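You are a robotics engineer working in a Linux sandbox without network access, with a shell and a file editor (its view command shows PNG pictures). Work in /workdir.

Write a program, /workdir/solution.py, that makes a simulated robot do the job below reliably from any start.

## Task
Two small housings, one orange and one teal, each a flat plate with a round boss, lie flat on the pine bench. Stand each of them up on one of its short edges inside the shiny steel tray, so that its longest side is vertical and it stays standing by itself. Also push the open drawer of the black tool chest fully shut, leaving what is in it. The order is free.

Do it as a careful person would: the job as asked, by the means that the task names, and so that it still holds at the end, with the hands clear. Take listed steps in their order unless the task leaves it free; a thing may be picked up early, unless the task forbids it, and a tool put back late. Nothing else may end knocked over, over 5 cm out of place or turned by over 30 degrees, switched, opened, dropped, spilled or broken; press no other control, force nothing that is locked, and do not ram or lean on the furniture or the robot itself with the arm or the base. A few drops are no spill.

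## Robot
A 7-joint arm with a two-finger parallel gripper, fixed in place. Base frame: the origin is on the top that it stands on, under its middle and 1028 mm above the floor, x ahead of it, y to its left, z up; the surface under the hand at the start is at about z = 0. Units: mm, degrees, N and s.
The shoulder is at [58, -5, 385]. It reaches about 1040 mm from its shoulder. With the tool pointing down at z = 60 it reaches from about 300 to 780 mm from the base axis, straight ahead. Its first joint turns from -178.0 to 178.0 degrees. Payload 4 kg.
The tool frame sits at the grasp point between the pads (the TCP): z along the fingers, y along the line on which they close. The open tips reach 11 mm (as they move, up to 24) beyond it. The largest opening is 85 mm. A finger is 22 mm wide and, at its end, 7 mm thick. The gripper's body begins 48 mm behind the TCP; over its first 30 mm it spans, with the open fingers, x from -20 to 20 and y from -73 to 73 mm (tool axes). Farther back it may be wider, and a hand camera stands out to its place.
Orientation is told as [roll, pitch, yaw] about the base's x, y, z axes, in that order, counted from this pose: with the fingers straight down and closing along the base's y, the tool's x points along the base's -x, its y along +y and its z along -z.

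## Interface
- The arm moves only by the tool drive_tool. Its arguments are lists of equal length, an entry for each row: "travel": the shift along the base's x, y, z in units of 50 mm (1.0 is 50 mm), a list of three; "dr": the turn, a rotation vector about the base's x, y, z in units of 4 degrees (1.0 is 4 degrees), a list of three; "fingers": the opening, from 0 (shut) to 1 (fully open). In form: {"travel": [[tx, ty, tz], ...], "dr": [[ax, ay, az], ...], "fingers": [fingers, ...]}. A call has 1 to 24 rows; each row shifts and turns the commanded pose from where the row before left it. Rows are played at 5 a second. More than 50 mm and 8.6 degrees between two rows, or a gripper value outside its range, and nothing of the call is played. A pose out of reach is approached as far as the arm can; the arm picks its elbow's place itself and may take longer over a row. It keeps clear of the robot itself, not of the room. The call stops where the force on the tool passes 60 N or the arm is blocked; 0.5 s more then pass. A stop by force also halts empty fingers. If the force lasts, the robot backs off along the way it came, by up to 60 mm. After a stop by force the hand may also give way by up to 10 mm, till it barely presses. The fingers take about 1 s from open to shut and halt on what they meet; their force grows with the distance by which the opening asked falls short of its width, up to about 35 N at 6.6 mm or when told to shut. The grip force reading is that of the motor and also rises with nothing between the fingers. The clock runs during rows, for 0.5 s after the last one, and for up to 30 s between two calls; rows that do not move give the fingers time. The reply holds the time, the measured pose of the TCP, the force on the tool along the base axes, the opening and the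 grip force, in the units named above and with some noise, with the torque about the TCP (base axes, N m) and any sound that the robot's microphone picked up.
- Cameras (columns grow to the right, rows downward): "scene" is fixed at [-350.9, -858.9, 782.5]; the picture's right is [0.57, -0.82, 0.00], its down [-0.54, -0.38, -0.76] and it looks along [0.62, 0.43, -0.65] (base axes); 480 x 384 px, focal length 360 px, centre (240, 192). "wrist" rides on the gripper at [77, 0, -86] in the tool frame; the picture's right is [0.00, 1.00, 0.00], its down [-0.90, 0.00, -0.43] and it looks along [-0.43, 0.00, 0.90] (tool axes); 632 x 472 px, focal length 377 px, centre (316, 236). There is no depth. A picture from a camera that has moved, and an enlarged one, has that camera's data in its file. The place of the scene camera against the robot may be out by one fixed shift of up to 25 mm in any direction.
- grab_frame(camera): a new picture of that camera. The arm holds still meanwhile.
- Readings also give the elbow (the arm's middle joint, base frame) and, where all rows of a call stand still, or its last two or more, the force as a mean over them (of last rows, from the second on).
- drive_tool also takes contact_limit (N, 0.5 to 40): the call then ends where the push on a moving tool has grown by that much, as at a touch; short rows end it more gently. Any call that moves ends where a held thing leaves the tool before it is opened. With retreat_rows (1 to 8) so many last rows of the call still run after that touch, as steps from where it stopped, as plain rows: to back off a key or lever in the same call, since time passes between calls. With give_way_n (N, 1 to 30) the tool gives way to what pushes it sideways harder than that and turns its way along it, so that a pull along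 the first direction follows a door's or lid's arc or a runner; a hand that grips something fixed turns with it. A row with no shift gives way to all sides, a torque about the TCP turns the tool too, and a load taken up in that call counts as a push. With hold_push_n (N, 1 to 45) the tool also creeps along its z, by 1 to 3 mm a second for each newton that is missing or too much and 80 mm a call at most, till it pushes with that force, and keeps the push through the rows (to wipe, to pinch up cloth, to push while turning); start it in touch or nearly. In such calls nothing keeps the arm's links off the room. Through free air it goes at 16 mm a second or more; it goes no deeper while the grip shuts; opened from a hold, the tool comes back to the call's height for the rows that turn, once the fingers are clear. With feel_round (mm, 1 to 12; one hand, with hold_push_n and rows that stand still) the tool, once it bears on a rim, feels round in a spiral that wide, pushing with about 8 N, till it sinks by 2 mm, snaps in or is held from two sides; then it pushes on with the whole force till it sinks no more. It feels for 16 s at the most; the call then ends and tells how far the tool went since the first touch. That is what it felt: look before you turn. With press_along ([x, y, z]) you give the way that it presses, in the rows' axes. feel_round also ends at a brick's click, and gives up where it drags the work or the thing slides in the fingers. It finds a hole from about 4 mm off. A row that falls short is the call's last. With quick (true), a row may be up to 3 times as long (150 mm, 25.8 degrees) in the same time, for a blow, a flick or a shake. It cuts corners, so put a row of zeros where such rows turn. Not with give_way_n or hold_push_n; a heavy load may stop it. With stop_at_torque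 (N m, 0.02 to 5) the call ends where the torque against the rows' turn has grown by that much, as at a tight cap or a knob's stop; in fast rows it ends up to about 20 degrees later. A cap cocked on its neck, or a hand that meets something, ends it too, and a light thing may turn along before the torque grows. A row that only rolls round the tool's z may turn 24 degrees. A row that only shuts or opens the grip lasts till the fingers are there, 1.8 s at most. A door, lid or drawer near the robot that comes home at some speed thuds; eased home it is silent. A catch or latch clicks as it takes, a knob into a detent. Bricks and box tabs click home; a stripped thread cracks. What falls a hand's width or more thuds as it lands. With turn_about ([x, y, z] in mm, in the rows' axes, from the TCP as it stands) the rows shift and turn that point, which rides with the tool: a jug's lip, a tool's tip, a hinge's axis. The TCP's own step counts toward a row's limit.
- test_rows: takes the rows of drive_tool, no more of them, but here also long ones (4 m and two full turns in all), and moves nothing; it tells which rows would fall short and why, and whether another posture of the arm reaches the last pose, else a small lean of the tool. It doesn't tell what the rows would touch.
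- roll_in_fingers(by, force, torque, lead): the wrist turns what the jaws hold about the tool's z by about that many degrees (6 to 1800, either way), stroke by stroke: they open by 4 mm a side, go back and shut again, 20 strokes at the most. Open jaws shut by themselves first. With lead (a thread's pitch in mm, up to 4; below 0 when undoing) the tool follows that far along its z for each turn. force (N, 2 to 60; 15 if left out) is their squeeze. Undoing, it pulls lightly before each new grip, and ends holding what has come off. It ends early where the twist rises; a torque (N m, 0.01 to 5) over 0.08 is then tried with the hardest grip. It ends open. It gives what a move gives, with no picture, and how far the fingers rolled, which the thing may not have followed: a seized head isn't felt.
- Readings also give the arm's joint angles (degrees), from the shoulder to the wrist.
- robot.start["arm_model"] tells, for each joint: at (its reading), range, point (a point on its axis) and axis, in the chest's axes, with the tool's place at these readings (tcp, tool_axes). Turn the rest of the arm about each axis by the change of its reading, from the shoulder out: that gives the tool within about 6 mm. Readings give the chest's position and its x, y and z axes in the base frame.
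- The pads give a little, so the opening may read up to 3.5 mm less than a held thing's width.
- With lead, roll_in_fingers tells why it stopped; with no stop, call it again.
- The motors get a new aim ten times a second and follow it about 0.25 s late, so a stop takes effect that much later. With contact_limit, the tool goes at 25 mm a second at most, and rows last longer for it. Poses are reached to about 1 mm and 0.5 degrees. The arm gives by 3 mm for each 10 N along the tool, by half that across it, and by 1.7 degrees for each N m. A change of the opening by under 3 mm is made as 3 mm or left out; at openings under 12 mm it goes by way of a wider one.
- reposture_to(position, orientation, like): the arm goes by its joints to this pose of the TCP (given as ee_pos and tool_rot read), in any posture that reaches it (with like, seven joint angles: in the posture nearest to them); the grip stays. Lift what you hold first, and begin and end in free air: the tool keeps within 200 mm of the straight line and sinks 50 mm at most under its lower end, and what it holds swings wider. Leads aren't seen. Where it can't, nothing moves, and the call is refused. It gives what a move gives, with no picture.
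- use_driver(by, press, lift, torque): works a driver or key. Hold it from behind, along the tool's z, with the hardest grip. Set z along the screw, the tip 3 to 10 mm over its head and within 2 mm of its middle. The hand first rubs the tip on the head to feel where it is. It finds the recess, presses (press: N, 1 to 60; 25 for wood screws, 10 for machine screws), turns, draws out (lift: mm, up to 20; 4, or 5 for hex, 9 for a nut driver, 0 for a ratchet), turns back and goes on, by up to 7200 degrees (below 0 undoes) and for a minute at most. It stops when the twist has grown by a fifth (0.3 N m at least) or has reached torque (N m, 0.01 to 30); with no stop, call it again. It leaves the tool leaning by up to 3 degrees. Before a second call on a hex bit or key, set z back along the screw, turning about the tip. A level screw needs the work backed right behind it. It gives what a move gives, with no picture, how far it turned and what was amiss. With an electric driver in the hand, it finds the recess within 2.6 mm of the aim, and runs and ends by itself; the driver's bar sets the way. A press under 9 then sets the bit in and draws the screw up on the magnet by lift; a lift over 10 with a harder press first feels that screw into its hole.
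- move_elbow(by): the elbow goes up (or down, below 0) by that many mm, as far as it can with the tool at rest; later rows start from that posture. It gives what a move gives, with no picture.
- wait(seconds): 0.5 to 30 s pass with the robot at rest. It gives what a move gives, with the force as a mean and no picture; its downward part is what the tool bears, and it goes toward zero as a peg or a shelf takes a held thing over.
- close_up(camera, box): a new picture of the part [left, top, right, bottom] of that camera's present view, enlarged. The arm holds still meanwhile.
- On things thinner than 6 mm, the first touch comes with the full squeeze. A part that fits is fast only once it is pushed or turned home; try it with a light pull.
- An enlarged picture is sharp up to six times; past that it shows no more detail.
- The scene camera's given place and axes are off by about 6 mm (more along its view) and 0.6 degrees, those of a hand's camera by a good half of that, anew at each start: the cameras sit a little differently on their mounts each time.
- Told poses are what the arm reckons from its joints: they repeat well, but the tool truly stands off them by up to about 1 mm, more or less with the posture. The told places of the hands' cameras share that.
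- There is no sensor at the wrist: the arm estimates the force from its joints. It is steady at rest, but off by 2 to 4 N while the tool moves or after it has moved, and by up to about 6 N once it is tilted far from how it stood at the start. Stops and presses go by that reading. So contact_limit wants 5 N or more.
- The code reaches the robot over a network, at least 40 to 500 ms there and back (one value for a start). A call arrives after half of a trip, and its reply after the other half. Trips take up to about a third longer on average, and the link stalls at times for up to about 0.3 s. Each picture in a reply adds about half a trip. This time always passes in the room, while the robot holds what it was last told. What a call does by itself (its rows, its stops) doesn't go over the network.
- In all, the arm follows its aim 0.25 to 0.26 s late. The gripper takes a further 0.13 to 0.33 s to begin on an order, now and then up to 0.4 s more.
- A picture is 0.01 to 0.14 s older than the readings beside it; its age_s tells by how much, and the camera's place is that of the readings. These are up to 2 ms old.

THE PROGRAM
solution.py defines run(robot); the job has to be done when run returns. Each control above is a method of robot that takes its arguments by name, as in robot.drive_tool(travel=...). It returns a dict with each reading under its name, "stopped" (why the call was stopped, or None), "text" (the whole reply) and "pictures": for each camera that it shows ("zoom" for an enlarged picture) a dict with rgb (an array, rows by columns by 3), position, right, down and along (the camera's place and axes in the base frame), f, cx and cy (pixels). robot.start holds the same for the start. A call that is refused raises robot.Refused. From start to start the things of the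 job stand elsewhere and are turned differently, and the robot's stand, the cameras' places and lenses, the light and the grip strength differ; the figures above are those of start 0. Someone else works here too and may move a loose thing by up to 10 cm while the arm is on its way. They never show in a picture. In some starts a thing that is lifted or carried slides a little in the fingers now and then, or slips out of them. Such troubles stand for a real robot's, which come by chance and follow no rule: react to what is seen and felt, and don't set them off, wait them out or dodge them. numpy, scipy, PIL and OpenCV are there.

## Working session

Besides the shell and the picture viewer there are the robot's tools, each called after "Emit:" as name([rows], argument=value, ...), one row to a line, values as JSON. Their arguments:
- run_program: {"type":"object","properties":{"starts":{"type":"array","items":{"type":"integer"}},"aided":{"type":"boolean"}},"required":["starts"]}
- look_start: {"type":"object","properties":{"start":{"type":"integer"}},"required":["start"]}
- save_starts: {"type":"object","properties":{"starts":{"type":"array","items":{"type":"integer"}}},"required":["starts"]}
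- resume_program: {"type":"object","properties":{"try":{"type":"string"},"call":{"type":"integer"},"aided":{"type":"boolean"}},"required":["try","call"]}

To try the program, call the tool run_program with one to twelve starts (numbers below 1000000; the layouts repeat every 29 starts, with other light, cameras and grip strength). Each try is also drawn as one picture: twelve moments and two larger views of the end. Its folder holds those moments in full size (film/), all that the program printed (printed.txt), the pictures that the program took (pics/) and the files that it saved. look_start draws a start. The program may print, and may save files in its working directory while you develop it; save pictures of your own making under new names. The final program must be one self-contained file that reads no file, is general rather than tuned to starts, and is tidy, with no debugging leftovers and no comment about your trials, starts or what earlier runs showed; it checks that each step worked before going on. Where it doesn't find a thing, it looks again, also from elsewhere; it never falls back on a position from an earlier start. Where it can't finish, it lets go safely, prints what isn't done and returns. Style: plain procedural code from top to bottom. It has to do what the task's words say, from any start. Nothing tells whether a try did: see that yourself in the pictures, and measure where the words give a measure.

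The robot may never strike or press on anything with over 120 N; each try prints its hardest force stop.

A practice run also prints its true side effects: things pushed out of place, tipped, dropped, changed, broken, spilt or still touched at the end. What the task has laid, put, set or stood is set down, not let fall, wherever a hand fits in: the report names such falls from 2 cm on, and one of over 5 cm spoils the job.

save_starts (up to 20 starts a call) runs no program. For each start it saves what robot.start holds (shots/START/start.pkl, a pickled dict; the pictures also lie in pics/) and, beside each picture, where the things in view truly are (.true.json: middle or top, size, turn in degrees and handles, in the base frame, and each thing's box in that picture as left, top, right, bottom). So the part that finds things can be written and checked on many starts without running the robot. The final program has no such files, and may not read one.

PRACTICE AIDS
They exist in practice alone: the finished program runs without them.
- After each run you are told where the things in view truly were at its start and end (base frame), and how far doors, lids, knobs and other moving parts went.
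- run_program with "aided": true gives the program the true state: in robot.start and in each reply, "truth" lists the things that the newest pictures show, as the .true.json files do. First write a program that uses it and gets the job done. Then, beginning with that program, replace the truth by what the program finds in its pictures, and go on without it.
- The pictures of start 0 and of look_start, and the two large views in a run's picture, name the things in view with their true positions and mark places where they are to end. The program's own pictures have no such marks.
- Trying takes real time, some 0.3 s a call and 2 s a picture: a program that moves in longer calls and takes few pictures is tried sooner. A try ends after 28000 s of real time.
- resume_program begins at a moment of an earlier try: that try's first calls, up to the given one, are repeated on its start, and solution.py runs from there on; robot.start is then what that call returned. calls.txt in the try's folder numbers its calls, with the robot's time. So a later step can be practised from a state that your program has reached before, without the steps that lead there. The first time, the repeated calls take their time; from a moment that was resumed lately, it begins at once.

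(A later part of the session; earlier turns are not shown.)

```bash
cd /workdir && cat src/p3b_track.py src/p4_plan.py
```

```text
# ---------------------------------------------------------------- keeping track

def shown_share(views, points):
    return np.max([sample(view, "open", points) for view in views], axis=0).mean()


def track_tray(views):
    """Find the tray anew if the views show its place. False if it is not where they can tell."""
    known = world["tray"]
    if known is not None and shown_share(views, from_frame(known, rim_points(0.0))) < 0.7:
        return False
    frame = find_tray(views, known)
    if frame is not None:
        world["tray"] = frame
    return frame is not None


def housing_blobs(views, colour):
    """Patches of a housing's colour and size on the open bench, each with the spot that it shows."""
    blobs = []
    for view in views:
        for blob in find_blobs(view, colour):
            blob["spot"] = cast(view, blob["middle"], 12.0)
            size = blob["area"] * (project(view, blob["spot"])[1] / view["f"]) ** 2
            if 400.0 < size < 5000.0 and furniture_distance(blob["spot"]) > 0.0 and np.hypot(*blob["spot"][:2]) < 950.0:
                blobs.append(blob)
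    return blobs


def track_housing(views, colour):
    """Find a housing anew; forget it if the views show its place without it."""
    blobs = sorted(housing_blobs(views, colour), key=lambda blob: -blob["area"] * (1 + blob["whole"]))
    trials = []
    while blobs:
        near = [np.linalg.norm(blob["spot"] - blobs[0]["spot"]) < 35.0 for blob in blobs]
        trials.append(fit_resting([blob for blob, is_near in zip(blobs, near) if is_near][:3]))
        blobs = [blob for blob, is_near in zip(blobs, near) if not is_near]
    pose, misfit = min(trials, key=lambda trial: trial[1], default=(None, np.inf))
    report(colour, pose, misfit, *sorted(t[1] for t in trials)[1:]) #DBG
    known = world["housings"].get(colour)
    if misfit < MISFIT_LIMIT:
        world["housings"][colour] = pose
    elif known is not None and shown_share(views, housing_points(known)) > 0.9:
        del world["housings"][colour]


def map_clutter(views):
    """Carve the free space out of the ground plan: what a view sees the bench through is free."""
    solid = True
    heights = np.zeros((len(PLAN_AXIS), len(PLAN_AXIS)))
    for level in PLAN_LEVELS:
        grid = ground_grid(PLAN_AXIS, level)
        taken = np.array([sample(view, "taken", grid) for view in views])
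        solid = solid & (taken.min(axis=0) > -0.5)
        if level == PLAN_LEVELS[0]:
            solid = ndimage.binary_opening(solid, np.ones((2, 2)), border_value=1)
            seen_taken = solid & ((taken > 0.5).sum(axis=0) > 1)
        heights[solid] = level + 5.0
    if world["heights"] is not None:
        heights = np.where(seen_taken & (world["heights"] == 0), heights, np.minimum(heights, world["heights"]))
    grid = ground_grid(PLAN_AXIS, 5.0)
    if world["tray"] is not None:
        local = to_frame(world["tray"], grid)
        heights[rim_distance(local[..., 0], local[..., 1]) < 16.0] = 0.0
    for middle, axes in world["housings"].values():
        heights[box_distance((grid - middle) @ axes, -PLATE_HALF, HOUSING_HIGH) < 14.0] = 0.0
    heights[np.minimum(furniture_distance(grid), box_distance(grid, *STAND_BOXES[0])) < 14.0] = 0.0
    world["heights"] = heights
    world["clutter"] = np.stack([ndimage.distance_transform_edt(heights < level) * PLAN_CELL - PLAN_CELL / 2
                                 for level in PLAN_LEVELS], axis=-1).clip(0.0).astype(np.float32)


def observe(views):
    """Bring what is known of the bench up to date. True if the views showed the tray."""
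    tray_seen = track_tray(views)
    if tray_seen: report("tray", world["tray"], fit_tray(views, world["tray"])[1]) #DBG
    for colour in COLOURS:
        if colour != world["held"]:
            track_housing(views, colour)
    map_clutter(views)
    return tray_seen


def stands_in_tray(colour):
    pose = world["housings"].get(colour)
    if pose is None or abs(pose[1][2, 0]) < 0.98:
        return False
    local = to_frame(world["tray"], housing_points(pose))
    return rim_distance(local[:, 0], local[:, 1]).max() < -3.0


# ---------------------------------------------------------------- keeping clear

def lattice(low, high, spacing):
    """Points on the faces of a box."""
    axes = [np.linspace(start, end, int((end - start) / spacing) + 2) for start, end in zip(low, high)]
    points = np.array(list(itertools.product(*axes)))
    return points[box_distance(points, low, high) > -1e-6]


def hand_spheres(opening, grip):
    """Centres in the tool frame and radii of spheres on the hand and on the housing in this grip."""
    finger = np.vstack([lattice(low, high, spacing)
                        for (low, high), spacing in zip(finger_boxes(opening), (13, 19, 16, 20))])
    camera = [(x, y, z) for x, z in CAMERA_OUTLINE for y in (-22.0, -7.0, 7.0, 22.0)]
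    fittings = np.vstack([camera] + [lattice(low, high, 25) for low, high in HAND_BOXES])
    parts = [(finger, 0.0), (finger * [1, -1, 1], 0.0), (fittings, 2.0),
             ([(0.0, 0.0, z) for z in (-110.0, -135.0, -160.0)], 43.0),
             ([(0.0, 0.0, z) for z in (-195.0, -225.0, -255.0, -285.0)], 54.0)]
    if grip is not None:
        parts.append((grip[0] + lattice(-PLATE_HALF, HOUSING_HIGH, 25) @ grip[1].T, 4.0))
    return (np.vstack([centres for centres, _ in parts]),
            np.concatenate([np.full(len(centres), radius) for centres, radius in parts]))


def clutter_distance(points):
    if world["clutter"] is None:
        return points[..., 2] - PLAN_LEVELS[-1]
    cells = np.clip(np.rint((points[..., :2] - PLAN_AXIS[0]) / PLAN_CELL), 0, len(PLAN_AXIS) - 1).astype(int)
    aside = world["clutter"][cells[..., 0], cells[..., 1]]
    above = np.maximum(points[..., 2:] - PLAN_LEVELS - 5.0, 0.0)
    return np.sqrt((aside**2 + above**2).min(axis=-1))


def obstacle_distance(points, skip=None):
    """Distance from all that stands on the bench, less the doubt about where it stands."""
    distances = [furniture_distance(points) - 15.0, clutter_distance(points) - 3.0]
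    distances += [box_distance(points, low, high) - 3.0 for low, high in STAND_BOXES]
    if world["tray"] is not None:
        local = to_frame(world["tray"], points)
        wall = np.maximum(box_distance(local[..., :2], -TRAY_HALF, TRAY_HALF),
                          -rim_distance(local[..., 0], local[..., 1]) - 4.0)
        distances.append(np.hypot(np.maximum(wall, 0.0), np.maximum(local[..., 2] - TRAY_RIM, 0.0)) - 3.0)
    for colour, (middle, axes) in world["housings"].items():
        if colour != skip:
            distances.append(box_distance((points - middle) @ axes, -PLATE_HALF, HOUSING_HIGH) - 5.0)
    return np.min(distances, axis=0)


def column_distance(points):
    """Distance from the robot's own column, up to its shoulder."""
    offset = points - arm["points"][1]
    offset[..., 2] = np.maximum(offset[..., 2], 0.0)
    return np.linalg.norm(offset, axis=-1) - COLUMN_RADIUS


def hand_clearance(tcps, tools, opening, grip=None, skip=None, tip_floor=-100.0):
    """Room round the hand in each pose; the finger tips and their load may go down to tip_floor."""
    centres, radii = hand_spheres(opening, grip)
    floor = np.where(centres[:, 2] > -25.0, tip_floor, max(tip_floor, 3.0))
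    rooms = [np.zeros(0)]
    for first in range(0, len(tcps), 100):
        batch = slice(first, first + 100)
        points = tcps[batch, None] + centres @ tools[batch].transpose(0, 2, 1)
        room = np.min([obstacle_distance(points, skip), column_distance(points), points[..., 2] - floor], axis=0)
        rooms.append((room - radii).min(axis=1))
    return np.concatenate(rooms)


def arm_clearance(postures):
    """Room round the upper arm and the forearm in each posture."""
    joints = forward(postures)[2]
    share = np.linspace(0.0, 1.0, 8)[:, None]
    upper = joints[:, None, 1] + share[1:] * (joints[:, None, 3] - joints[:, None, 1])
    fore = joints[:, None, 3] + share * (joints[:, None, 5] - joints[:, None, 3])
    points = np.concatenate([upper, fore], axis=1)
    room = np.min([obstacle_distance(points), points[..., 2], CEILING - points[..., 2]], axis=0)
    return np.minimum(room.min(axis=1), column_distance(fore).min(axis=1)) - ARM_RADIUS


def transit_clearance(postures):
    tcps, tools = forward(postures)[:2]
    hand = hand_clearance(tcps, tools, arm["opening"], world["grip"], tip_floor=20.0)
    return np.minimum(hand, arm_clearance(postures))


# ---------------------------------------------------------------- planning

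def joint_distance(change):
    return np.linalg.norm(change * [1.0, 1.0, 0.7, 0.8, 0.6, 0.6, 0.5], axis=-1)


def plan_route(goal):
    """Postures that lead to the goal with room to spare, or None."""
    start = posture_now()
    margin = min(20.0, transit_clearance(np.array([start, goal])).min() - 2.0)

    def passable(origin, end):
        steps = np.linspace(0.0, 1.0, int(joint_distance(end - origin) / 2.5) + 3)[1:-1, None]
        return all(transit_clearance(origin + (end - origin) * part).min() > margin
                   for part in (steps[len(steps) // 2 % 5::5], steps) if len(part))

    if passable(start, goal):
        return [goal]
    random = np.random.default_rng(int(arm["reply"]["t"] * 10))
    shares = np.clip(random.uniform(-0.3, 1.3, (500, 1)), 0.0, 1.0)
    spread = random.uniform(0.1, 1.0, (500, 1)) * [25, 25, 15, 25, 30, 35, 30]
    detours = start + (goal - start) * shares + spread * (random.normal(size=(500, 7)) - [0, 0.7, 0, 0, 0, 0, 0])
    detours = detours[joint_margin(detours) > JOINT_MARGIN]
    nodes = np.vstack([start, goal, detours[transit_clearance(detours) > margin + 15.0]])
    costs = joint_distance(nodes[:, None] - nodes) + 10.0
    costs[0, 1] = costs[1, 0] = np.inf
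    checked = {}
    for _ in range(400):
        lengths, previous = csgraph.dijkstra(costs, indices=1, return_predecessors=True)
        if np.isinf(lengths[0]):
            break
        path = [0]
        while path[-1] != 1:
            path.append(previous[path[-1]])
        for edge in zip(path, path[1:]):
            if edge not in checked:
                checked[edge] = passable(nodes[edge[0]], nodes[edge[1]])
            if not checked[edge]:
                costs[edge] = costs[edge[::-1]] = np.inf
                costs[[node for node in edge if node > 1]] += 3.0
                break
        else:
            return list(nodes[path[1:]])
    return None


def plan_strokes(starts, ends, tools, merits):
    """Score, start posture and index of the straight tool moves that the arm can make, best first."""
    chosen = np.argsort(-merits)[:250]
    chosen = chosen[np.isfinite(merits[chosen])]
    if not len(chosen):
        return []
    postures, index = find_postures(starts[chosen], tools[chosen])
    index = chosen[index]
    if not len(index):
        return []
    moved, margin, room = postures, joint_margin(postures), arm_clearance(postures)
    for share in (0.34, 0.67, 1.0):
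        moved, reached = converge(moved, starts[index] + share * (ends - starts)[index], tools[index], 3)
        margin = np.minimum(margin, joint_margin(moved) * reached)
        room = np.minimum(room, arm_clearance(moved))
    scores = (merits[index] + 0.25 * np.minimum(margin, 30.0) + 0.15 * np.minimum(room, 50.0)
              - 0.03 * joint_distance(postures - posture_now()))
    return [(scores[row], postures[row], index[row]) for row in np.argsort(-scores)
            if margin[row] > JOINT_MARGIN and room[row] > 5.0]


def plan_descents(tcps, tools, merits, opening, grip=None, skip=None):
    """The ways to come straight down to one of these poses, best first."""
    above = tcps + HOVER
    room = hand_clearance(tcps, tools, opening, grip, skip)
    fits = room > 0.0
    room_above = hand_clearance(above[fits], tools[fits], opening if skip is None else FULL_OPENING, grip)
    room[fits] = np.minimum(room[fits], room_above - 3.0)
    return plan_strokes(above, tcps, tools, np.where(room > 0.0, merits + np.minimum(room, 15.0), -np.inf))


def grip_options(pose):
    """TCPs, tool axes and widths of the ways to grip a resting housing."""
    middle, axes = pose
    top = housing_points(pose)[:, 2].max()
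    lowest = max(floor_height(middle) + 2.5, top - 28.0)
    holds = [(axes[:, 1], middle, 2 * PLATE_HALF[1], lowest),
             (axes[:, 0], middle, 2 * PLATE_HALF[0], lowest),
             (axes[:, 2], middle + axes[:, 2] * (BOSS_TOP - PLATE_HALF[2]) / 2, BOSS_TOP + PLATE_HALF[2], lowest)]
    if axes[2, 2] > 0.9:
        holds += [(axes[:, side], middle, 2 * BOSS_RADIUS, middle[2] + PLATE_HALF[2] + 1.5) for side in (0, 1)]
    options = []
    for (across, centre, width, height), side, tilt in itertools.product(holds, (90.0, -90.0), GRIP_TILTS):
        if abs(across[2]) > 0.3 or (tilt and width == 2 * BOSS_RADIUS):
            continue
        heading = np.degrees(np.arctan2(across[1], across[0])) + side
        tool = tool_axes(heading, tilt)
        corner = tool @ [-PAD_HALF * np.clip(tilt / 30.0, -1.0, 1.0), 0.0, tip_reach(width)]
        toward_hand = turn("z", heading)[:, 0] * -np.sign(tilt) * GRIP_OFFSET * (abs(tilt) > 30.0)
        options.append((np.r_[centre[:2], height] + toward_hand - corner, tool, width))
    return options


def plan_setting(grip, poses, merits, opening):
    """The ways to set a housing in this grip down in one of the poses, and the tool's poses for them."""
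    tools = np.array([axes for _, axes in poses]) @ grip[1].T
    tcps = np.array([middle for middle, _ in poses]) - tools @ grip[0]
    downward = tools[:, 2, 2] < -0.45
    tcps, tools = tcps[downward], tools[downward]
    return plan_descents(tcps, tools, np.array(merits)[downward], opening, grip), tcps, tools


def upright_poses():
    """Poses of a housing that stands in the tray, and their merits: the far end is filled first."""
    empty = all(floor_height(middle) == 0.0 for middle, _ in world["housings"].values())
    poses, merits = [], []
    for x, y in itertools.product((-45.0, -33.0, 0.0, 33.0, 45.0), (-18.0, 0.0, 18.0)):
        middle = from_frame(world["tray"], [x, y, TRAY_FLOOR + PLATE_HALF[0]])
        farther = np.hypot(*from_frame(world["tray"], [x, 0.0, 0.0])[:2]) - np.hypot(*world["tray"][:2])
        for yaw, end in itertools.product(np.arange(0.0, 360.0, 15.0), (90.0, -90.0)):
            poses.append((middle, turn("z", world["tray"][2] + yaw) @ turn("y", end)))
            merits.append(empty * (0.15 * abs(x) + 0.1 * farther) - 0.05 * abs(y))
    return poses, merits


def staging_poses(pose):
    """Poses for a housing on open bench, on the face that it rests on, and their merits."""
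    height = pose[0][2] - floor_height(pose[0])
    yaw_now = np.degrees(np.arctan2(pose[1][1, 0], pose[1][0, 0]))
    poses, merits = [], []
    for bearing, radius in itertools.product(np.arange(-90.0, 91.0, 7.5), (400.0, 450.0, 500.0, 550.0)):
        middle = from_frame((*arm["points"][1][:2], bearing), [radius - 60.0, 0.0, height])
        room = obstacle_distance(middle[None])[0]
        if room > 60.0 and floor_height(middle) == 0.0:
            for yaw in (-45.0, 0.0, 45.0, 135.0, 180.0, 225.0):
                poses.append((middle, turn("z", bearing + yaw - yaw_now) @ pose[1]))
                merits.append(0.2 * min(room, 140.0) - 0.01 * np.linalg.norm(middle - pose[0]))
    return poses, merits


def in_tool(pose, tcp, tool):
    return (pose[0] - tcp) @ tool, tool.T @ pose[1]


def plan_grips(colour, direct):
    """Ways to take a housing, best first: ones that can stand it in the tray, or else any."""
    pose = world["housings"][colour]
    others = {name: other for name, other in world["housings"].items() if name != colour}
    everything, settings, plans = world["housings"], {}, []
    for (tcp, tool, width), gap in itertools.product(grip_options(pose), FINGER_GAPS):
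        ways = plan_descents(tcp[None], tool[None], np.array([gap]), width + 2 * gap, skip=colour)
        grip = in_tool(pose, tcp, tool)
        if not ways or (direct and abs(grip[1][1, 0]) > 0.5):
            continue
        merit = 15.0 * (width != 2 * BOSS_RADIUS) + 15.0 * abs(tool[2, 2])
        if direct:
            key = (width, round(tool[2, 0], 2))
            if key not in settings:
                world["housings"] = others
                settings[key] = plan_setting(grip, *upright_poses(), width + 2 * RELEASE_GAP)[0]
                world["housings"] = everything
            if not settings[key] or width == 2 * BOSS_RADIUS:
                continue
            merit = max(score - 0.03 * joint_distance(posture - ways[0][1])
                        + 0.03 * joint_distance(posture - posture_now()) for score, posture, _ in settings[key])
        plans.append((ways[0][0] + merit, ways[0][1], (tcp, tool, width, gap)))
    return sorted(plans, key=lambda plan: -plan[0])


def plan_views(target, distance, headings, leans, stride):
    """Ways to see a target from two places stride apart, and the tool's poses for them."""
    tools, starts, ends, merits = [], [], [], []
    for heading, lean in itertools.product(headings, leans):
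        tool = tool_axes(heading, lean + CAMERA_LEAN)
        tcp = target - tool_axes(heading, lean + 6.0)[:, 2] * distance - tool @ CAMERA_IN_TOOL
        for side in (-0.5, 0.5):
            tools.append(tool)
            starts.append(tcp + side * stride * tool[:, 1])
            ends.append(tcp - side * stride * tool[:, 1])
            merits.append(-0.2 * abs(lean - leans[0]))
    tools, starts, ends = np.array(tools), np.array(starts), np.array(ends)
    room = np.minimum(*(hand_clearance(tcps, tools, arm["opening"], world["grip"]) for tcps in (starts, ends)))
    return plan_strokes(starts, ends, tools, np.where(room > 25.0, merits, -np.inf)), ends


def plan_push():
    """Ways to push the drawer shut by its handle with the finger tips, and the strokes' ends."""
    chest = world["chest"]
    inward = turn("z", chest[2])[:, 0]
    tools, ends, merits = [], [], []
    for along, swerve, tilt in itertools.product((70.0, 105.0, 155.0), (0.0, 12.0, 24.0, 35.0), (60.0, 68.0, 76.0)):
        tool = tool_axes(chest[2] - swerve, tilt)
        axis = from_frame(chest, [HANDLE_X, -along, HANDLE_Z])
        tools.append(tool)
        ends.append(axis - tool[:, 2] * (HANDLE_RADIUS + tip_reach(0.0)))
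        merits.append(0.2 * tilt - 0.1 * swerve + 0.02 * along)
    tools, ends = np.array(tools), np.array(ends)
    starts = ends - inward * (world["drawer"] + PUSH_RUN_UP)
    room = hand_clearance(starts, tools, 0.0)
    opening, world["drawer"] = world["drawer"], 0.0
    for share in (0.0, 0.5):
        room = np.minimum(room, hand_clearance(starts + (1 - share) * opening * inward, tools, 0.0))
    ways = plan_strokes(starts, ends + 10.0 * inward, tools, np.where(room > 5.0, merits, -np.inf))
    world["drawer"] = opening
    return ways, ends
```

```bash
cd /workdir && cat src/p5_job.py src/p6_debug.py
```

```text
# ---------------------------------------------------------------- getting about

def rise(robot, height):
    """Lift the tool by up to this height, as far as that gains or keeps room."""
    tcp, tool = arm["aim"]
    stops = tcp + np.linspace(0.0, height, 5)[:, None] * [0.0, 0.0, 1.0]
    room = hand_clearance(stops, np.array([tool] * len(stops)), arm["opening"], world["grip"])
    return slide(robot, stops[room >= min(room[0], 20.0)][-1])


def reach(robot, ways):
    """Go to the start of the best way that there is a route to; give what belongs to it, or None."""
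    for _, posture, detail in ways[:5]:
        route = plan_route(posture)
        dbg("route", route and len(route), np.round(posture)) #DBG
        if route is not None and all(swing(robot, waypoint) for waypoint in route):
            return detail
        dbg("  no way", arm["reply"]["stopped"]) #DBG
        rise(robot, 60.0)
    return None


def view_pair(robot, target, distance=330.0, headings=range(0, 360, 20), leans=(0.0, -15.0, 15.0, 30.0)):
    """Two views of a target from places a little apart; none if the arm cannot get there."""
    ways, ends = plan_views(target, distance, headings, leans, 130.0)
    index = reach(robot, ways)
    if index is None:
        return []
    first = look(robot)
    slide(robot, ends[index], step=33.0)
    return [first, look(robot)]


def sweep(robot, bearings):
    """Views straight down from high over the bench, at these bearings round the robot."""
    shoulder = arm["points"][1]
    if abs(bearings[0] - posture_now()[0]) > abs(bearings[-1] - posture_now()[0]):
        bearings = bearings[::-1]
    views = []
    for bearing in bearings:
        tcp = from_frame((*shoulder[:2], bearing), SWEEP_PLACE)
        postures = find_postures(tcp[None], tool_axes(bearing, CAMERA_LEAN)[None], (0.0,))[0]
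        if world["chest"] is None:
            arrived = swing(robot, postures[0])
        else:
            arrived = reach(robot, [(0.0, postures[0], True)])
        if arrived:
            views.append(look(robot))
    return views


def survey(robot):
    """Look over the bench, more widely if something is missing. True if the chest was found."""
    scene = analyse(robot.start["pictures"]["scene"])
    views = []
    for bearings in SWEEPS:
        views += sweep(robot, bearings)
        if world["chest"] is None:
            calibrate_camera(views)
            views = [analyse(view["picture"], view["hand"]) for view in views]
            world["chest"], world["drawer"] = find_chest(views, scene)
            if world["chest"] is not None: report("chest", world["chest"], world["drawer"]) #DBG
        if world["chest"] is not None:
            observe(views)
            if world["tray"] is not None and len(world["housings"]) + bool(world["held"]) == len(COLOURS):
                break
    return world["chest"] is not None


def inspect(robot, target):
    """Take a close look at a place. True if it showed the tray."""
    views = view_pair(robot, np.r_[target[:2], 10.0])
    return bool(views) and observe(views)


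# ---------------------------------------------------------------- the drawer

def measure_drawer(robot):
    """Look at the chest's front and note where it and its drawer are. True if that worked."""
    chest = world["chest"]
    target = from_frame(chest, [HANDLE_X - world["drawer"] / 2, -85.0, 100.0])
    views = view_pair(robot, target, 360.0, chest[2] - np.array([0.0, 15.0, 30.0, 45.0]), (35.0, 45.0, 25.0))
    if not views:
        return False
    frame, drawer, contrast = fit_chest(views, chest)
    report("chest", frame, drawer, contrast) #DBG
    if contrast < 0.45:
        return False
    world["chest"], world["drawer"] = frame, max(drawer, 0.0)
    return True


def push_drawer(robot, limits):
    """Push the handle with the shut fingers, going on to the next force limit only if it sticks."""
    set_fingers(robot, 0.0)
    ways, ends = plan_push()
    index = reach(robot, ways)
    if index is not None:
        inward, home, start = turn("z", world["chest"][2])[:, 0], ends[index], arm["aim"][0]
        slide(robot, home - 60.0 * inward, step=5.0, contact_limit=limits[0])
        for x in (40, 30, 20, 10): slide(robot, home - x * inward, step=2.0, contact_limit=limits[0]); dbg('  at', x, np.round(np.array(arm['reply']['ft_force']) @ inward, 1)) #DBG
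        for limit in limits:
            slide(robot, home + 70.0 * inward, step=2.5, contact_limit=limit)
            world["drawer"] = max((home - read_pose(arm["reply"])[0]) @ inward, 0.0)
            dbg("push", limit, round((read_pose(arm["reply"])[0] - home) @ inward, 1), bool(arm["reply"]["stopped"]), np.round(np.array(arm["reply"]["ft_force"]) @ turn("z", world["chest"][2]), 1)) #DBG
            if world["drawer"] < 15.0:
                break
        slide(robot, arm["aim"][0] - inward * min(70.0, (arm["aim"][0] - start) @ inward), step=15.0)
        rise(robot, 60.0)
    set_fingers(robot, FULL_OPENING)


def shut_drawer(robot):
    """True once a look shows the drawer flush with the others."""
    measured = measure_drawer(robot)
    for attempt in range(len(PUSH_LIMITS) + 1):
        if measured:
            push_drawer(robot, PUSH_LIMITS[min(attempt, len(PUSH_LIMITS) - 1):])
        measured = measure_drawer(robot)
        if measured and world["drawer"] < FLUSH:
            return True
    return False


# ---------------------------------------------------------------- the housings

def holding(width):
    return world["held"] is not None and width - 5.0 < arm["reply"]["width"] < width + 3.0


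def let_go(robot, opening):
    """Open the fingers and lift them clear."""
    set_fingers(robot, opening)
    world["held"] = world["grip"] = None
    slide(robot, arm["aim"][0] + HOVER, step=12.0)


def take(robot, colour):
    """Grip a housing and lift it. Gives the grip's width, or None."""
    plans = plan_grips(colour, True) or plan_grips(colour, False)
    if not plans:
        return None
    set_fingers(robot, FULL_OPENING)
    chosen = reach(robot, plans)
    if chosen is None:
        return None
    tcp, tool, width, gap = chosen
    dbg("take", colour, len(plans), width, gap, round(np.degrees(np.arcsin(tool[2, 0]))), round(plans[0][0], 1)) #DBG
    planned = world["housings"][colour]
    blobs = [blob for blob in housing_blobs([look(robot)], colour)
             if np.linalg.norm(blob["spot"][:2] - planned[0][:2]) < 45.0]
    if not blobs:
        return None
    pose, misfit = fit_pose(blobs[:1], planned, [30.0, 30.0, 0.1], [0.01, 0.01, 40.0])
    report(colour, pose, misfit, "hover") #DBG
    if misfit > MISFIT_LIMIT or np.linalg.norm(pose[0] - planned[0]) > 10.0 or angle_between(pose[1], planned[1]) > 8.0:
        return None
    tcp = tcp + (pose[0] - planned[0]) / 2.0
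    set_fingers(robot, width + 2 * gap)
    slide(robot, tcp + HOVER, tool)
    if not slide(robot, tcp + [0.0, 0.0, 30.0], step=5.0, contact_limit=12.0) or not slide(robot, tcp, step=3.0, contact_limit=10.0):
        dbg("  descent stopped", arm["reply"]["stopped"], np.round(arm["aim"][0] - tcp, 1)) #DBG
        if arm["aim"][0][2] > tcp[2] + 3.0:
            slide(robot, tcp + HOVER, step=12.0)
            return None
    set_fingers(robot, 0.0)
    dbg("  grip", arm["reply"]["width"], arm["reply"]["gripper_force"], arm["reply"]["ft_force"]) #DBG
    world["held"] = colour
    if not holding(width):
        let_go(robot, width + 2 * gap)
        return None
    middle, axes = in_tool(planned, *read_pose(arm["reply"]))
    world["grip"] = (middle * [1.0, 0.0, 1.0] + [0.0, in_tool(planned, *chosen[:2])[0][1], 0.0], axes)
    del world["housings"][colour]
    slide(robot, arm["aim"][0] + HOVER, step=10.0)
    return width


def check_grip(view, width):
    """Measure how the housing sits in the fingers now. False if it is not there."""
    if not holding(width):
        return False
    tcp, tool = read_pose(arm["reply"])
    expected = (tcp + tool @ world["grip"][0], tool @ world["grip"][1])
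    pixel = project(view, expected[0])[0]
    blobs = [blob for blob in find_blobs(view, world["held"], 0.0) if np.linalg.norm(blob["middle"] - pixel) < 110.0]
    if blobs:
        blob = max(blobs, key=lambda blob: blob["area"])
        pose, misfit = fit_pose([blob], expected, [6.0, 3.0, 6.0], [0.5, 8.0, 0.5], tool)
        dbg("  in hand", np.round((pose[0] - expected[0]) @ tool, 1), np.round(Rotation.from_matrix(pose[1] @ expected[1].T).as_rotvec(degrees=True) @ tool, 1), round(misfit, 2), arm["reply"]["width"]) #DBG
        report(world["held"], pose, misfit, "held") #DBG
        slid = False and np.linalg.norm(pose[0] - expected[0]) > 6.0
        if misfit < MISFIT_LIMIT and slid:
            middle, axes = in_tool(pose, tcp, tool)
            world["grip"] = (np.array([middle[0], world["grip"][0][1], middle[2]]), axes)
    return True


def touch_down(robot, tcp):
    """Lower the held housing till the ground bears it. True if that was at the expected height."""
    if not slide(robot, tcp + [0.0, 0.0, 14.0], step=5.0, contact_limit=10.0):
        dbg("  early stop", arm["reply"]["stopped"], np.round(arm["aim"][0] - tcp, 1)) #DBG
        return False
    idle = hold_still(robot, 3)
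    slide(robot, tcp - [0.0, 0.0, 12.0], step=1.2, contact_limit=6.0)
    dbg("  touch", bool(arm["reply"]["stopped"]), np.round(arm["aim"][0] - tcp, 1), np.round(arm["reply"]["ft_force"] - idle, 1), arm["reply"]["width"]) #DBG
    return arm["aim"][0][2] < tcp[2] + 10.0


def set_down(robot, width, poses):
    """Carry the held housing to the best of the poses and leave it there. True if that worked."""
    opening = width + 2 * RELEASE_GAP
    grip = world["grip"]
    ways, tcps, tools = plan_setting(grip, *poses, opening)
    index = reach(robot, ways)
    if index is None:
        return False
    view = look(robot)
    if not check_grip(view, width):
        return False
    goal = (tcps[index] + tools[index] @ grip[0], tools[index] @ grip[1])
    dbg("set", np.round(to_frame(world["tray"], goal[0])), round(np.degrees(np.arcsin(tools[index][2, 0]))), round(ways[0][0], 1)) #DBG
    if world["grip"] is not grip:
        return False
    if floor_height(goal[0]) > 0.0:
        frame, contrast = fit_tray([view], world["tray"])
        report("tray", frame, contrast, "hover") #DBG
        if contrast < 0.4 or np.abs(from_frame(frame, rim_points(0.0)) - from_frame(world["tray"], rim_points(0.0))).max() > 9.0:
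            inspect(robot, world["tray"])
            return False
    if not touch_down(robot, tcps[index]):
        slide(robot, tcps[index] + HOVER, step=12.0)
        return False
    world["housings"][world["held"]] = goal
    let_go(robot, opening)
    return True


def stand_housing(robot, colour):
    """One go at a housing: stand it in the tray, or lay it where it can be taken better."""
    inspect(robot, world["housings"][colour][0])
    if colour not in world["housings"] or stands_in_tray(colour):
        return
    before = world["housings"][colour]
    width = take(robot, colour)
    if width is None:
        return
    for attempt in range(6):
        if not check_grip(look(robot), width):
            break
        upright = attempt < 4 and plan_setting(world["grip"], *upright_poses(), width + 2 * RELEASE_GAP)[0]
        if set_down(robot, width, upright_poses() if upright else staging_poses(before)):
            return
    if not holding(width):
        world["held"] = world["grip"] = None


def run(robot):
    dbg_start(robot) #DBG
    load_arm(robot.start)
    outward = (arm["aim"][0] - arm["points"][1])[:2]
    outward *= min(1.0, SWEEP_PLACE[0] / np.linalg.norm(outward))
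    slide(robot, np.r_[arm["points"][1][:2] + outward, SWEEP_PLACE[2]], step=35.0)
    if not survey(robot):
        print("Nothing is done: the tool chest was not found.")
        return
    drawer_shut = shut_drawer(robot)
    for _ in range(6):
        todo = [colour for colour in COLOURS if not stands_in_tray(colour)]
        if not todo:
            break
        if todo[0] not in world["housings"] or world["tray"] is None:
            survey(robot)
            continue
        stand_housing(robot, todo[0])
        set_fingers(robot, FULL_OPENING)
        inspect(robot, world["tray"])
    dbg_end() #DBG
    print("drawer", drawer_shut, [stands_in_tray(colour) for colour in COLOURS], arm["reply"]["t"])
DBG = {"truth": {}, "log": [], "lines": []} #DBG
def dbg(*a): #DBG
    DBG["lines"].append(" ".join(str(x) for x in (f"{arm['reply']['t']:.0f}", *a))); open("log.txt", "w").write("\n".join(DBG["lines"]) + "\n") #DBG
def dbg_end(): #DBG
    import pickle; pickle.dump(DBG["log"], open("log.pkl", "wb")) #DBG
def dbg_truth(reply, keep=False): #DBG
    if keep: #DBG
        DBG["log"].append(dict(t=arm["reply"]["t"], truth=reply.get("truth"), hand=(*read_pose(arm["reply"]), arm["reply"]["width"]), shift=arm["camera_shift"], q=posture_now(), world={k: (dict(v) if k == "housings" else v) for k, v in world.items() if k not in ("heights", "clutter")})); dbg_end() #DBG
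    for t in reply.get("truth") or []: #DBG
        if "top" not in t: DBG["truth"][t["name"]] = t #DBG
def dbg_start(robot): #DBG
    np.set_printoptions(suppress=True, linewidth=200) #DBG
    dbg_truth(robot.start) #DBG
def report(name, pose, *rest): #DBG
    T = DBG["truth"]; rest = [round(float(r), 2) if isinstance(r, (float, np.floating)) else r for r in rest] #DBG
    if pose is None: return #DBG
    if name in COLOURS: #DBG
        t = T.get(name + " printed housing"); kind = ["stand", "edge", "flat"][int(np.abs(pose[1][2]).argmax())] + ("-down" if pose[1][2, 2] < -0.9 else "") #DBG
        c = pose[0] + 4 * pose[1][:, 2] #DBG
        if t: dbg(name, kind, "err", np.round(c - t["centre"], 1), round((np.degrees(np.arctan2(pose[1][1, 0], pose[1][0, 0])) - t["yaw"] + 90) % 180 - 90, 1), "tilt", t["tilt"], round(np.degrees(np.arccos(pose[1][2, 2])), 1), *rest) #DBG
        else: dbg(name, kind, np.round(c), *rest) #DBG
    elif name == "tray": #DBG
        t = T.get("screw tray") #DBG
        dbg(name, *(("err", np.round(pose[:2] - t["centre"][:2], 1), round((pose[2] - t["yaw"] + 90) % 180 - 90, 1)) if t else (np.round(pose),)), *rest) #DBG
    else: #DBG
        t = T.get("tool chest tape drawer") #DBG
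        if t: #DBG
            h = from_frame(pose, [HANDLE_X - rest[0], -328, HANDLE_Z]) #DBG
            dbg(name, "err", np.round((h - t["handles"][0]) @ turn("z", pose[2]), 1), round((pose[2] - np.degrees(np.arctan2(-t["axis"][1], -t["axis"][0])) + 180) % 360 - 180, 1), "now", t["now"], *rest) #DBG
        else: dbg(name, np.round(pose), *rest) #DBG
```

```bash
cd /workdir && ls runs runs/01*; cat show.py; for d in runs/010/* runs/011/*; do echo "== $d"; done; 
```

```text
runs:
003_start2
004_start2
005_start17
006_start0
006_start25
006_start31
006_start7
007_start16
008_start31
008_start58
008_start60
008_start63
008_start65
008_start72
008_start75
008_start80
008_start82
008_start83
009_start17
010_start1
010_start17
010_start4
011_start16
011_start2
011_start26
011_start4

runs/010_start1:
calls.txt
film
film.png
log.pkl
log.txt
pics
printed.txt
solution.py

runs/010_start17:
calls.txt
film
film.png
log.pkl
log.txt
pics
printed.txt
solution.py

runs/010_start4:
calls.txt
film
film.png
log.pkl
log.txt
pics
printed.txt
solution.py

runs/011_start16:
calls.txt
film
film.png
log.pkl
log.txt
pics
printed.txt
solution.py

runs/011_start2:
calls.txt
film
film.png
log.pkl
log.txt
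pics
printed.txt
solution.py

runs/011_start26:
calls.txt
film
film.png
log.pkl
log.txt
pics
printed.txt
solution.py

runs/011_start4:
calls.txt
film
film.png
log.pkl
log.txt
pics
printed.txt
solution.py
"""show.py run times [crop]: wrist pictures at robot times, with blob outlines (magenta) and the believed housings (green)"""
from t2 import *
import sys
def rundir(name): return sorted(glob.glob('runs/'+name))[-1]
def logged(d):
    L=pickle.load(open(d+'/log.pkl','rb'));F=sorted(glob.glob(d+'/pics/*_wrist.png'))[1:]
    return list(zip(L,F[-len(L):]))
def view(l,f):
    S.arm['camera_shift']=l['shift'];return S.analyse(load(f[:-4]),l['hand'])
def draw(v,crop=None):
    im=np.ascontiguousarray(v['rgb'][:,:,::-1]);k=1;o=np.zeros(2)
    if crop is not None:
        px=np.clip(S.project(v,crop)[0].astype(int),[70,70],[562,402]);o=px-70;k=3
        im=cv2.resize(im[o[1]:o[1]+140,o[0]:o[0]+140],None,fx=3,fy=3,interpolation=cv2.INTER_CUBIC)
    for col in S.COLOURS:
        for b in S.find_blobs(v,col):
            for p in b['outline']: cv2.circle(im,tuple(int(x) for x in (p-o+.5)*k),1,(255,0,255),-1)
    return im
if __name__=='__main__':
    ims=[]
    for name,ts in zip(sys.argv[2::2],sys.argv[3::2]):
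        P=logged(rundir(name))
        for t in ts.split(','):
            l,f=min(P,key=lambda p:abs(p[0]['t']-float(t)));v=view(l,f);crop=None
            if sys.argv[1]=='tray': crop=np.r_[l['world']['tray'][:2],20]
            elif sys.argv[1] in S.COLOURS: crop=[x for x in l['truth'] if x['name'].startswith(sys.argv[1]+' printed')][0]['centre']
            im=draw(v,crop);cv2.putText(im,f"{name} t={l['t']:.0f}",(5,20),0,.6,(0,0,255),2);ims.append(im)
    cv2.imwrite('v/a.png',mont(ims,2 if sys.argv[1]=='full' else 3))
== runs/010/*
== runs/011/*
```

```bash
cd /workdir && cat runs/011_start16/log.txt; echo; cat runs/011_start16/printed.txt; echo ======; cat runs/011_start2/log.txt
```

```text
23 chest err [-8.9 -7.   0.5] 0.0 now 120.0 120.0
23 tray err [1.5 1. ] 0.1 0.96
23 orange flat err [ 2.4  1.9 -0.1] -0.5 tilt 0 0.0 0.62 1.2 1.36
23 teal flat err [ 1.7  2.2 -0. ] -0.8 tilt 0 0.0 1.55
23 route 2 [-78.  70. -30.  48. -29.  87. 114.]
41 chest err [7.7 1.4 0.5] -0.2 now 120.0 112.75 0.74
46 route 1 [-73.  95. -30.  41. -37.  83. 129.]
57   at 40 -9.3
59   at 30 -10.1
61   at 20 -9.0
61   SOUND heard: thud
63   at 10 -4.3
66 push 15.0 0.5 True [-5.2  3.8  1.2]
72 route 1 [-75.  66. -30.  60. -32.  77. 115.]
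76 chest err [-2.   1.7  0.5] 0.2 now 0.0 0.0 0.77
76 route 2 [-19.  35. -30. 139.  -9. -29.  28.]
88 orange flat err [1.3 1.4 0. ] -0.7 tilt 0 0.0 0.3
92 route 1 [ 11.  58.   0.  74. -19.  53. 114.]
99 take orange 10 40.0 11.0 15 63.6
99 orange flat err [0.1 0.4 0. ] -0.5 tilt 0 0.0 0.17 hover
112   grip 0.0 19.3 [-1.6, 2.7, 3.4]
120 route 2 [   4.   35.  -30.  108. -126.  -56.   52.]
132 tray err [-1.  1.] -0.2 0.99
132 orange flat err [ 1.3 -0.2  0. ] -0.5 tilt 0 0.0 0.21
132 teal flat err [-0.9 -0.5 -0. ] -0.8 tilt 0 0.0 0.64
132 route 1 [  22.   38.   30.  123. -122.   34.  133.]
142 orange flat err [1.6 1.3 0. ] -0.8 tilt 0 0.0 0.21
146 route 1 [  31.   58.   30.  105. -132.   33.  -54.]
157 take orange 14 50.0 11.0 -40 64.5
157 orange flat err [2.4 0.7 0.1] -0.8 tilt 0 0.0 0.36 hover
170   grip 49.9 23.6 [-2.8, 1.6, 0.9]
172   in hand [-3.1  0.2  0.8] [-0.  -3.3  0.1] 0.12 49.9
172 orange flat err [3.7 1.8 0.5] 0.2 tilt 0 3.2 0.12 held
172 route 2 [ -41.   55.   30.  121. -103.   61.  -19.]
172   STOP the held thing left the tool; the commanded pose is now the measured one
177   no way the held thing left the tool; the commanded pose is now the measured one
178 route 2 [ -44.   54.   30.  130. -104.   63.   -9.]
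188 route 1 [  -1.   22.  -30.  132. -122.  -44.   45.]
199 tray err [-1.5  1. ] -0.2 0.99
199 orange flat err [0.8 0.  0. ] 0.3 tilt 0 0.0 0.26
199 teal flat err [-0.9 -0.3 -0. ] -0.4 tilt 0 0.0 0.68
199 route 1 [   9.   35.  -30.  108. -118.  -42.   80.]
204 tray err [1.5 1. ] 0.1 0.96
204 orange flat err [0.9 0.4 0. ] 0.6 tilt 0 0.0 0.26
204 teal flat err [ 1.1  0.4 -0. ] -0.3 tilt 0 0.0 0.84
209 route 1 [  -9.   56.  -30.   87. -145.  -47.   29.]
214 take orange 26 50.0 11.0 0 69.3
214 orange flat err [0.4 1.3 0. ] 0.6 tilt 0 0.0 0.15 hover
226   grip 49.9 23.7 [-0.5, 0.8, 2.0]
228   in hand [-1.8 -0.1  0.7] [ 0.1 -1.4 -0.1] 0.05 49.9
228 orange flat err [ 1.3  1.7 -0.5] -0.3 tilt 0 1.4 0.05 held
228 route 2 [ -56.   53.  -30.   96. -143.  -41.   15.]
233   STOP the held thing left the tool; the commanded pose is now the measured one
235   no way the held thing left the tool; the commanded pose is now the measured one
236 route 1 [ -56.   53.  -30.   97. -143.  -41.   60.]
244 route 2 [   4.   35.  -30.  108. -126.  -56.   52.]
250 tray err [-1.5  1. ] -0.2 0.96
250 orange flat err [-0.1 -1.   0. ] -0.3 tilt 0 0.0 0.35
250 teal flat err [-1.  -0.3 -0. ] -0.3 tilt 0 0.0 0.67
250 route 1 [ -17.   21.  -30.  134. -124.  -45.   41.]
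256 tray err [-1.5 -1.5] -0.1 0.94
256 orange flat err [-0.   0.2  0. ] -0.8 tilt 0 0.0 0.36
256 teal flat err [-0.  -0.7 -0.1] 0.6 tilt 0 0.0 0.84
260 route 2 [ -54.   51.    0.  133. -102.   41.    5.]
268 take orange 26 50.0 11.0 -40 63.4
268 orange flat err [1.8 1.4 0.1] 0.0 tilt 0 0.0 0.58 hover
281   grip 49.9 23.8 [-2.4, 2.0, 3.1]
283   in hand [-3.5 -1.   0.4] [-0.  -5.4  0.1] 0.26 49.9
283 orange flat err [2.2 0.1 2.3] -0.9 tilt 0 5.4 0.26 held
283 route 1 [ -66.   51.    0.  129. -106.   40.   -1.]
286   in hand [-5.7  0.1  0.3] [  0.1 -12.7  -0. ] 0.27 49.9
286 orange flat err [3.3 0.4 3.3] -0.6 tilt 0 12.8 0.27 held
286 set [-223. -121.    6.] -40 56.3
295   touch True [ 0.3 -0.1  0.2] [-1.4  0.8 -0.2] 49.9
302 route 1 [  -1.   22.  -30.  132. -122.  -44.   45.]
310 tray err [-0.5  1.5] -0.6 1.0
310 orange flat err [-0.6 -0.9  0. ] -0.4 tilt 0 0.0 0.19
310 teal flat err [-0.9 -0.4 -0. ] 1.2 tilt 0 0.0 0.65
310 route 2 [-41.  23.  30. 129. -56.  46. 134.]
323 orange flat err [ 0.8  0.9 -0. ] -0.2 tilt 0 0.0 0.26
323 teal edge err [ 0.3 -4.1 10. ] 0.3 tilt 0 90.0 0.49
329 route 2 [ -0.  62.   0. 129. -75. -57. -13.]
339 take orange 24 40.0 11.0 55 74.8
339 orange flat err [ 0.2  0.1 -0. ] -0.2 tilt 0 0.0 0.14 hover
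352   grip 40.0 23.3 [-2.7, 2.2, 2.0]
352   STOP stopped in row 8: the held thing left the tool; the commanded pose is now the measured one
358 route 1 [  -1.   22.  -30.  132. -122.  -45.   45.]
365 tray err [-1.5  0.5] -0.2 0.98
365 orange flat-down err [-60.5  20.9   0. ] 21.9 tilt 0 180.0 0.26
365 teal flat err [-1.3 -0.6  0. ] -0.3 tilt 0 0.0 0.73
365 route 2 [ -34.   38.  -30.  101. -133.  -66.   40.]
373 orange flat-down err [-61.2  20.2  -0.1] 23.0 tilt 0 180.0 0.42
379 route 1 [ -60.   81.  -30.   53. -166. -104.  -24.]
384 take orange 12 40.0 11.0 55 68.2
384 orange flat-down err [-60.4  20.5  -0.1] 22.7 tilt 0 180.0 0.19 hover
397   grip 40.0 23.3 [-2.1, 0.6, 3.0]
399   in hand [-2.2  0.2  2.3] [-0.  -1.8  0. ] 0.06 40.0
399 orange flat-down err [-0.1  0.6 -2.6] -0.0 tilt 180 178.1 0.06 held
399 route 3 [-22.  44.   0. 127. -99.  32. -16.]
409   STOP the held thing left the tool; the commanded pose is now the measured one
411   no way the held thing left the tool; the commanded pose is now the measured one
412 route 1 [ -1.  47.  30. 128. -99.  53. -22.]
422 route 1 [  -1.   22.  -30.  132. -122.  -44.   45.]
431 tray err [-2.   0.5] -0.2 0.99
431 teal flat err [-0.8 -0.4  0. ] -0.9 tilt 0 0.0 0.69

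drawer True [False, False] 431.3
======
21 chest err [-17.4 -14.    0.5] 0.0 now 120.0 120.0
21 tray err [-2.  -4.5] -0.6 0.81
21 orange stand err [ 26.7 328.9  15. ] 4.9 tilt 0 90.0 1.12 1.12
21 teal edge err [-238.9 -814.    10. ] 45.2 tilt 0 90.0 1.19 1.43 1.54 1.65 1.65 1.67 1.71 2.23 2.86
21 route 2 [-87.  60. -30.  73. -30.  78. 124.]
39 chest err [ 5.8 -2.   0.5] 0.0 now 120.0 111.0 0.8
42 route 1 [-82.  82. -30.  75. -34.  63. 139.]
53   at 40 0.3
55   at 30 0.5
56   at 20 0.8
56   SOUND heard: thud
58   at 10 4.0
61 push 15.0 5.4 True [ 4.4 -1.6 -3. ]
67 route 1 [-83.  57. -30.  84. -35.  68. 126.]
70 chest err [-3.5  0.3  0.5] -0.2 now 0.0 4.0 0.81
70 route 3 [  67.   31.  -30.  115. -114.  -31.   93.]
87 orange stand err [ 22.6 332.5  15. ] -83.5 tilt 0 90.0 1.57
87 teal edge err [-85.1 412.3  10. ] -54.8 tilt 0 90.0 1.27 1.8 3.02
94 route 1 [  74.   55.  -30.   87. -126.  -43.  101.]
95 take orange 20 40.0 11.0 15 72.9
95 orange stand err [ 30.3 327.5  15. ] -88.4 tilt 0 90.0 1.06 hover
107   grip 0.0 14.8 [1.6, -0.9, 4.5]
115 route 2 [  17.   32.  -30.  113. -130.  -58.   41.]
122 tray err [-3.5 -1.5] -0.9 0.89
122 teal flat err [-4.3 -1.4 -0. ] 0.3 tilt 0 0.0 0.33
122 route 1 [  68.   32.  -30.  113. -115.  -32.   93.]
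130 orange stand err [ 30.2 327.   15. ] 79.3 tilt 0 90.0 1.54
130 teal stand err [-325.1  249.2   15. ] 43.1 tilt 0 90.0 1.84 2.85
137 route 1 [  73.   55.  -30.   88. -125.  -43.   98.]
138 take orange 20 40.0 11.0 15 77.6
138 orange stand err [ 35.8 323.9  15. ] 72.5 tilt 0 90.0 1.11 hover
151   grip 0.0 15.9 [1.1, -0.3, 4.0]
158 route 2 [  18.   32.  -30.  113. -131.  -58.   41.]
165 tray err [-3.5 -1.5] -0.9 0.84
165 teal flat err [-4.2 -1.4 -0. ] -0.0 tilt 0 0.0 0.36 3.58 4.16
165 route 1 [  67.   31.  -30.  114. -114.  -31.   93.]
172 orange edge err [ 82.  396.2  10. ] -38.7 tilt 0 90.0 1.29 1.51
172 teal stand err [-326.3  248.9   15. ] 45.1 tilt 0 90.0 1.67 3.17
175 route 2 [  18.   32.  -30.  113. -131.  -58.   41.]
182 tray err [-3. -2.] -0.9 0.83
182 teal flat err [-4.2 -1.4 -0. ] 0.1 tilt 0 0.0 0.41 3.98
182 route 1 [ 71.  39. -30. 124. -50. -32.  46.]
191 orange edge err [ 75.9 392.2  10. ] -10.0 tilt 0 90.0 1.17 1.57
191 teal edge err [-209.7  541.8   10. ] -62.0 tilt 0 90.0 1.01 2.27
194 route 2 [ 83.  66. -30.  93. -73. -65.  39.]
198 take orange 5 50.0 11.0 50 46.6
198 orange edge err [ 72.4 393.3  10. ] -4.7 tilt 0 90.0 1.53 hover
210   grip 33.6 25.0 [5.4, 0.5, -2.0]
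217 route 2 [  18.   32.  -30.  113. -131.  -58.   41.]
224 tray err [-3.5 -1.5] -0.5 0.86
224 teal flat err [-4.2 -1.7 -0. ] -0.0 tilt 0 0.0 0.3 1.62
224 route 1 [ 72.  39. -30. 124. -50. -32.  46.]
233 orange stand err [ 30.2 333.4  15. ] -88.3 tilt 0 90.0 1.59
233 teal edge err [-212.2  542.6   10. ] -57.0 tilt 0 90.0 1.47 2.39
239 route 1 [ 74.  55. -30.  87.  54.  44.  95.]
244 take orange 20 40.0 11.0 -15 76.1
244 orange stand err [ 30.9 332.4  15. ] -28.0 tilt 0 90.0 1.37 hover
247 route 2 [  2.  29.   0. 103. -12.  53. 125.]
256 tray err [0.  0.5] -0.5 0.84
256 teal flat err [0.8 1.2 0.1] 0.2 tilt 0 0.0 0.51 1.37 1.41 2.19
256 route 2 [  68.   31.  -30.  114. -114.  -31.   93.]
267 orange stand err [ 24.8 331.5  15. ] -79.1 tilt 0 90.0 1.44
267 teal stand err [-325.9  249.1   15. ] 38.3 tilt 0 90.0 1.72 3.84
273 route 1 [  73.   55.  -30.   88. -126.  -42.  102.]
275 take orange 20 40.0 11.0 15 76.2
275 orange stand err [ 18.4 339.   15. ] -71.7 tilt 0 90.0 1.07 hover
287   grip 0.0 14.9 [1.9, -0.9, 7.3]
296 route 2 [  18.   32.  -30.  112. -131.  -58.   41.]
302 tray err [-3.5 -2. ] -1.6 0.83
302 teal flat err [-4.1 -1.4 -0. ] -0.1 tilt 0 0.0 0.33
```

View /workdir/runs/011_start16/film.png

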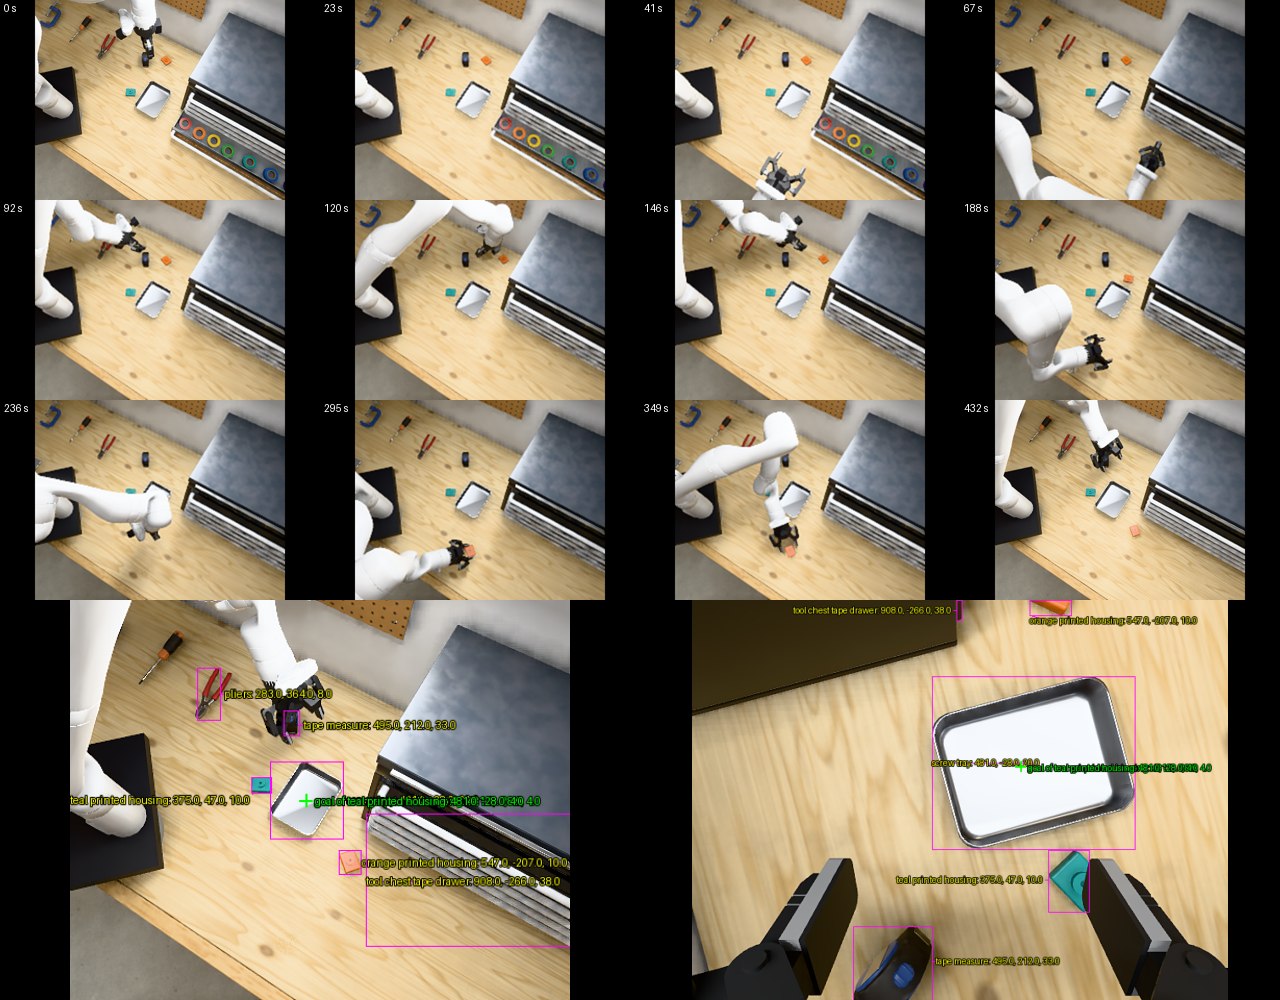

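```bash
cd /workdir && cut -c1-260 runs/011_start16/calls.txt | sed -n 30,110p
```

```text
30 67.3 s drive_tool
31 68.8 s drive_tool
32 72.4 s drive_tool
33 74.3 s reposture_to
34 74.6 s grab_frame
35 76.5 s drive_tool
36 76.8 s grab_frame
37 80.2 s reposture_to
38 83.0 s reposture_to
39 85.9 s reposture_to
40 86.2 s grab_frame
41 88.2 s drive_tool
42 88.5 s grab_frame
43 92.2 s drive_tool
44 95.4 s reposture_to
45 98.7 s reposture_to
46 99.0 s grab_frame
47 101.9 s drive_tool
48 102.9 s drive_tool
49 105.7 s drive_tool
50 108.6 s drive_tool
51 111.8 s drive_tool
52 115.0 s drive_tool
53 117.1 s drive_tool
54 119.7 s drive_tool
55 124.1 s reposture_to
56 127.1 s reposture_to
57 130.1 s reposture_to
58 130.3 s grab_frame
59 132.0 s drive_tool
60 132.3 s grab_frame
61 136.7 s reposture_to
62 139.9 s reposture_to
63 140.2 s grab_frame
64 141.9 s drive_tool
65 142.2 s grab_frame
66 145.6 s drive_tool
67 151.3 s reposture_to
68 157.0 s reposture_to
69 157.2 s grab_frame
70 160.0 s drive_tool
71 161.0 s drive_tool
72 163.8 s drive_tool
73 166.5 s drive_tool
74 169.5 s drive_tool
75 171.9 s drive_tool
76 172.1 s grab_frame
77 176.7 s reposture_to
78 178.1 s drive_tool
79 180.8 s reposture_to
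80 183.1 s reposture_to
81 183.4 s grab_frame
82 183.8 s grab_frame
83 188.3 s drive_tool
84 191.2 s reposture_to
85 194.0 s reposture_to
86 196.7 s reposture_to
87 197.0 s grab_frame
88 198.7 s drive_tool
89 198.9 s grab_frame
90 202.4 s reposture_to
91 202.6 s grab_frame
92 204.5 s drive_tool
93 204.8 s grab_frame
94 208.8 s drive_tool
95 211.2 s reposture_to
96 213.5 s reposture_to
97 213.7 s grab_frame
98 216.5 s drive_tool
99 217.4 s drive_tool
100 220.2 s drive_tool
101 223.2 s drive_tool
102 225.9 s drive_tool
103 228.3 s drive_tool
104 228.6 s grab_frame
105 232.6 s reposture_to
106 234.6 s reposture_to
107 236.0 s drive_tool
108 239.1 s reposture_to
109 239.3 s grab_frame
110 239.8 s grab_frame
```

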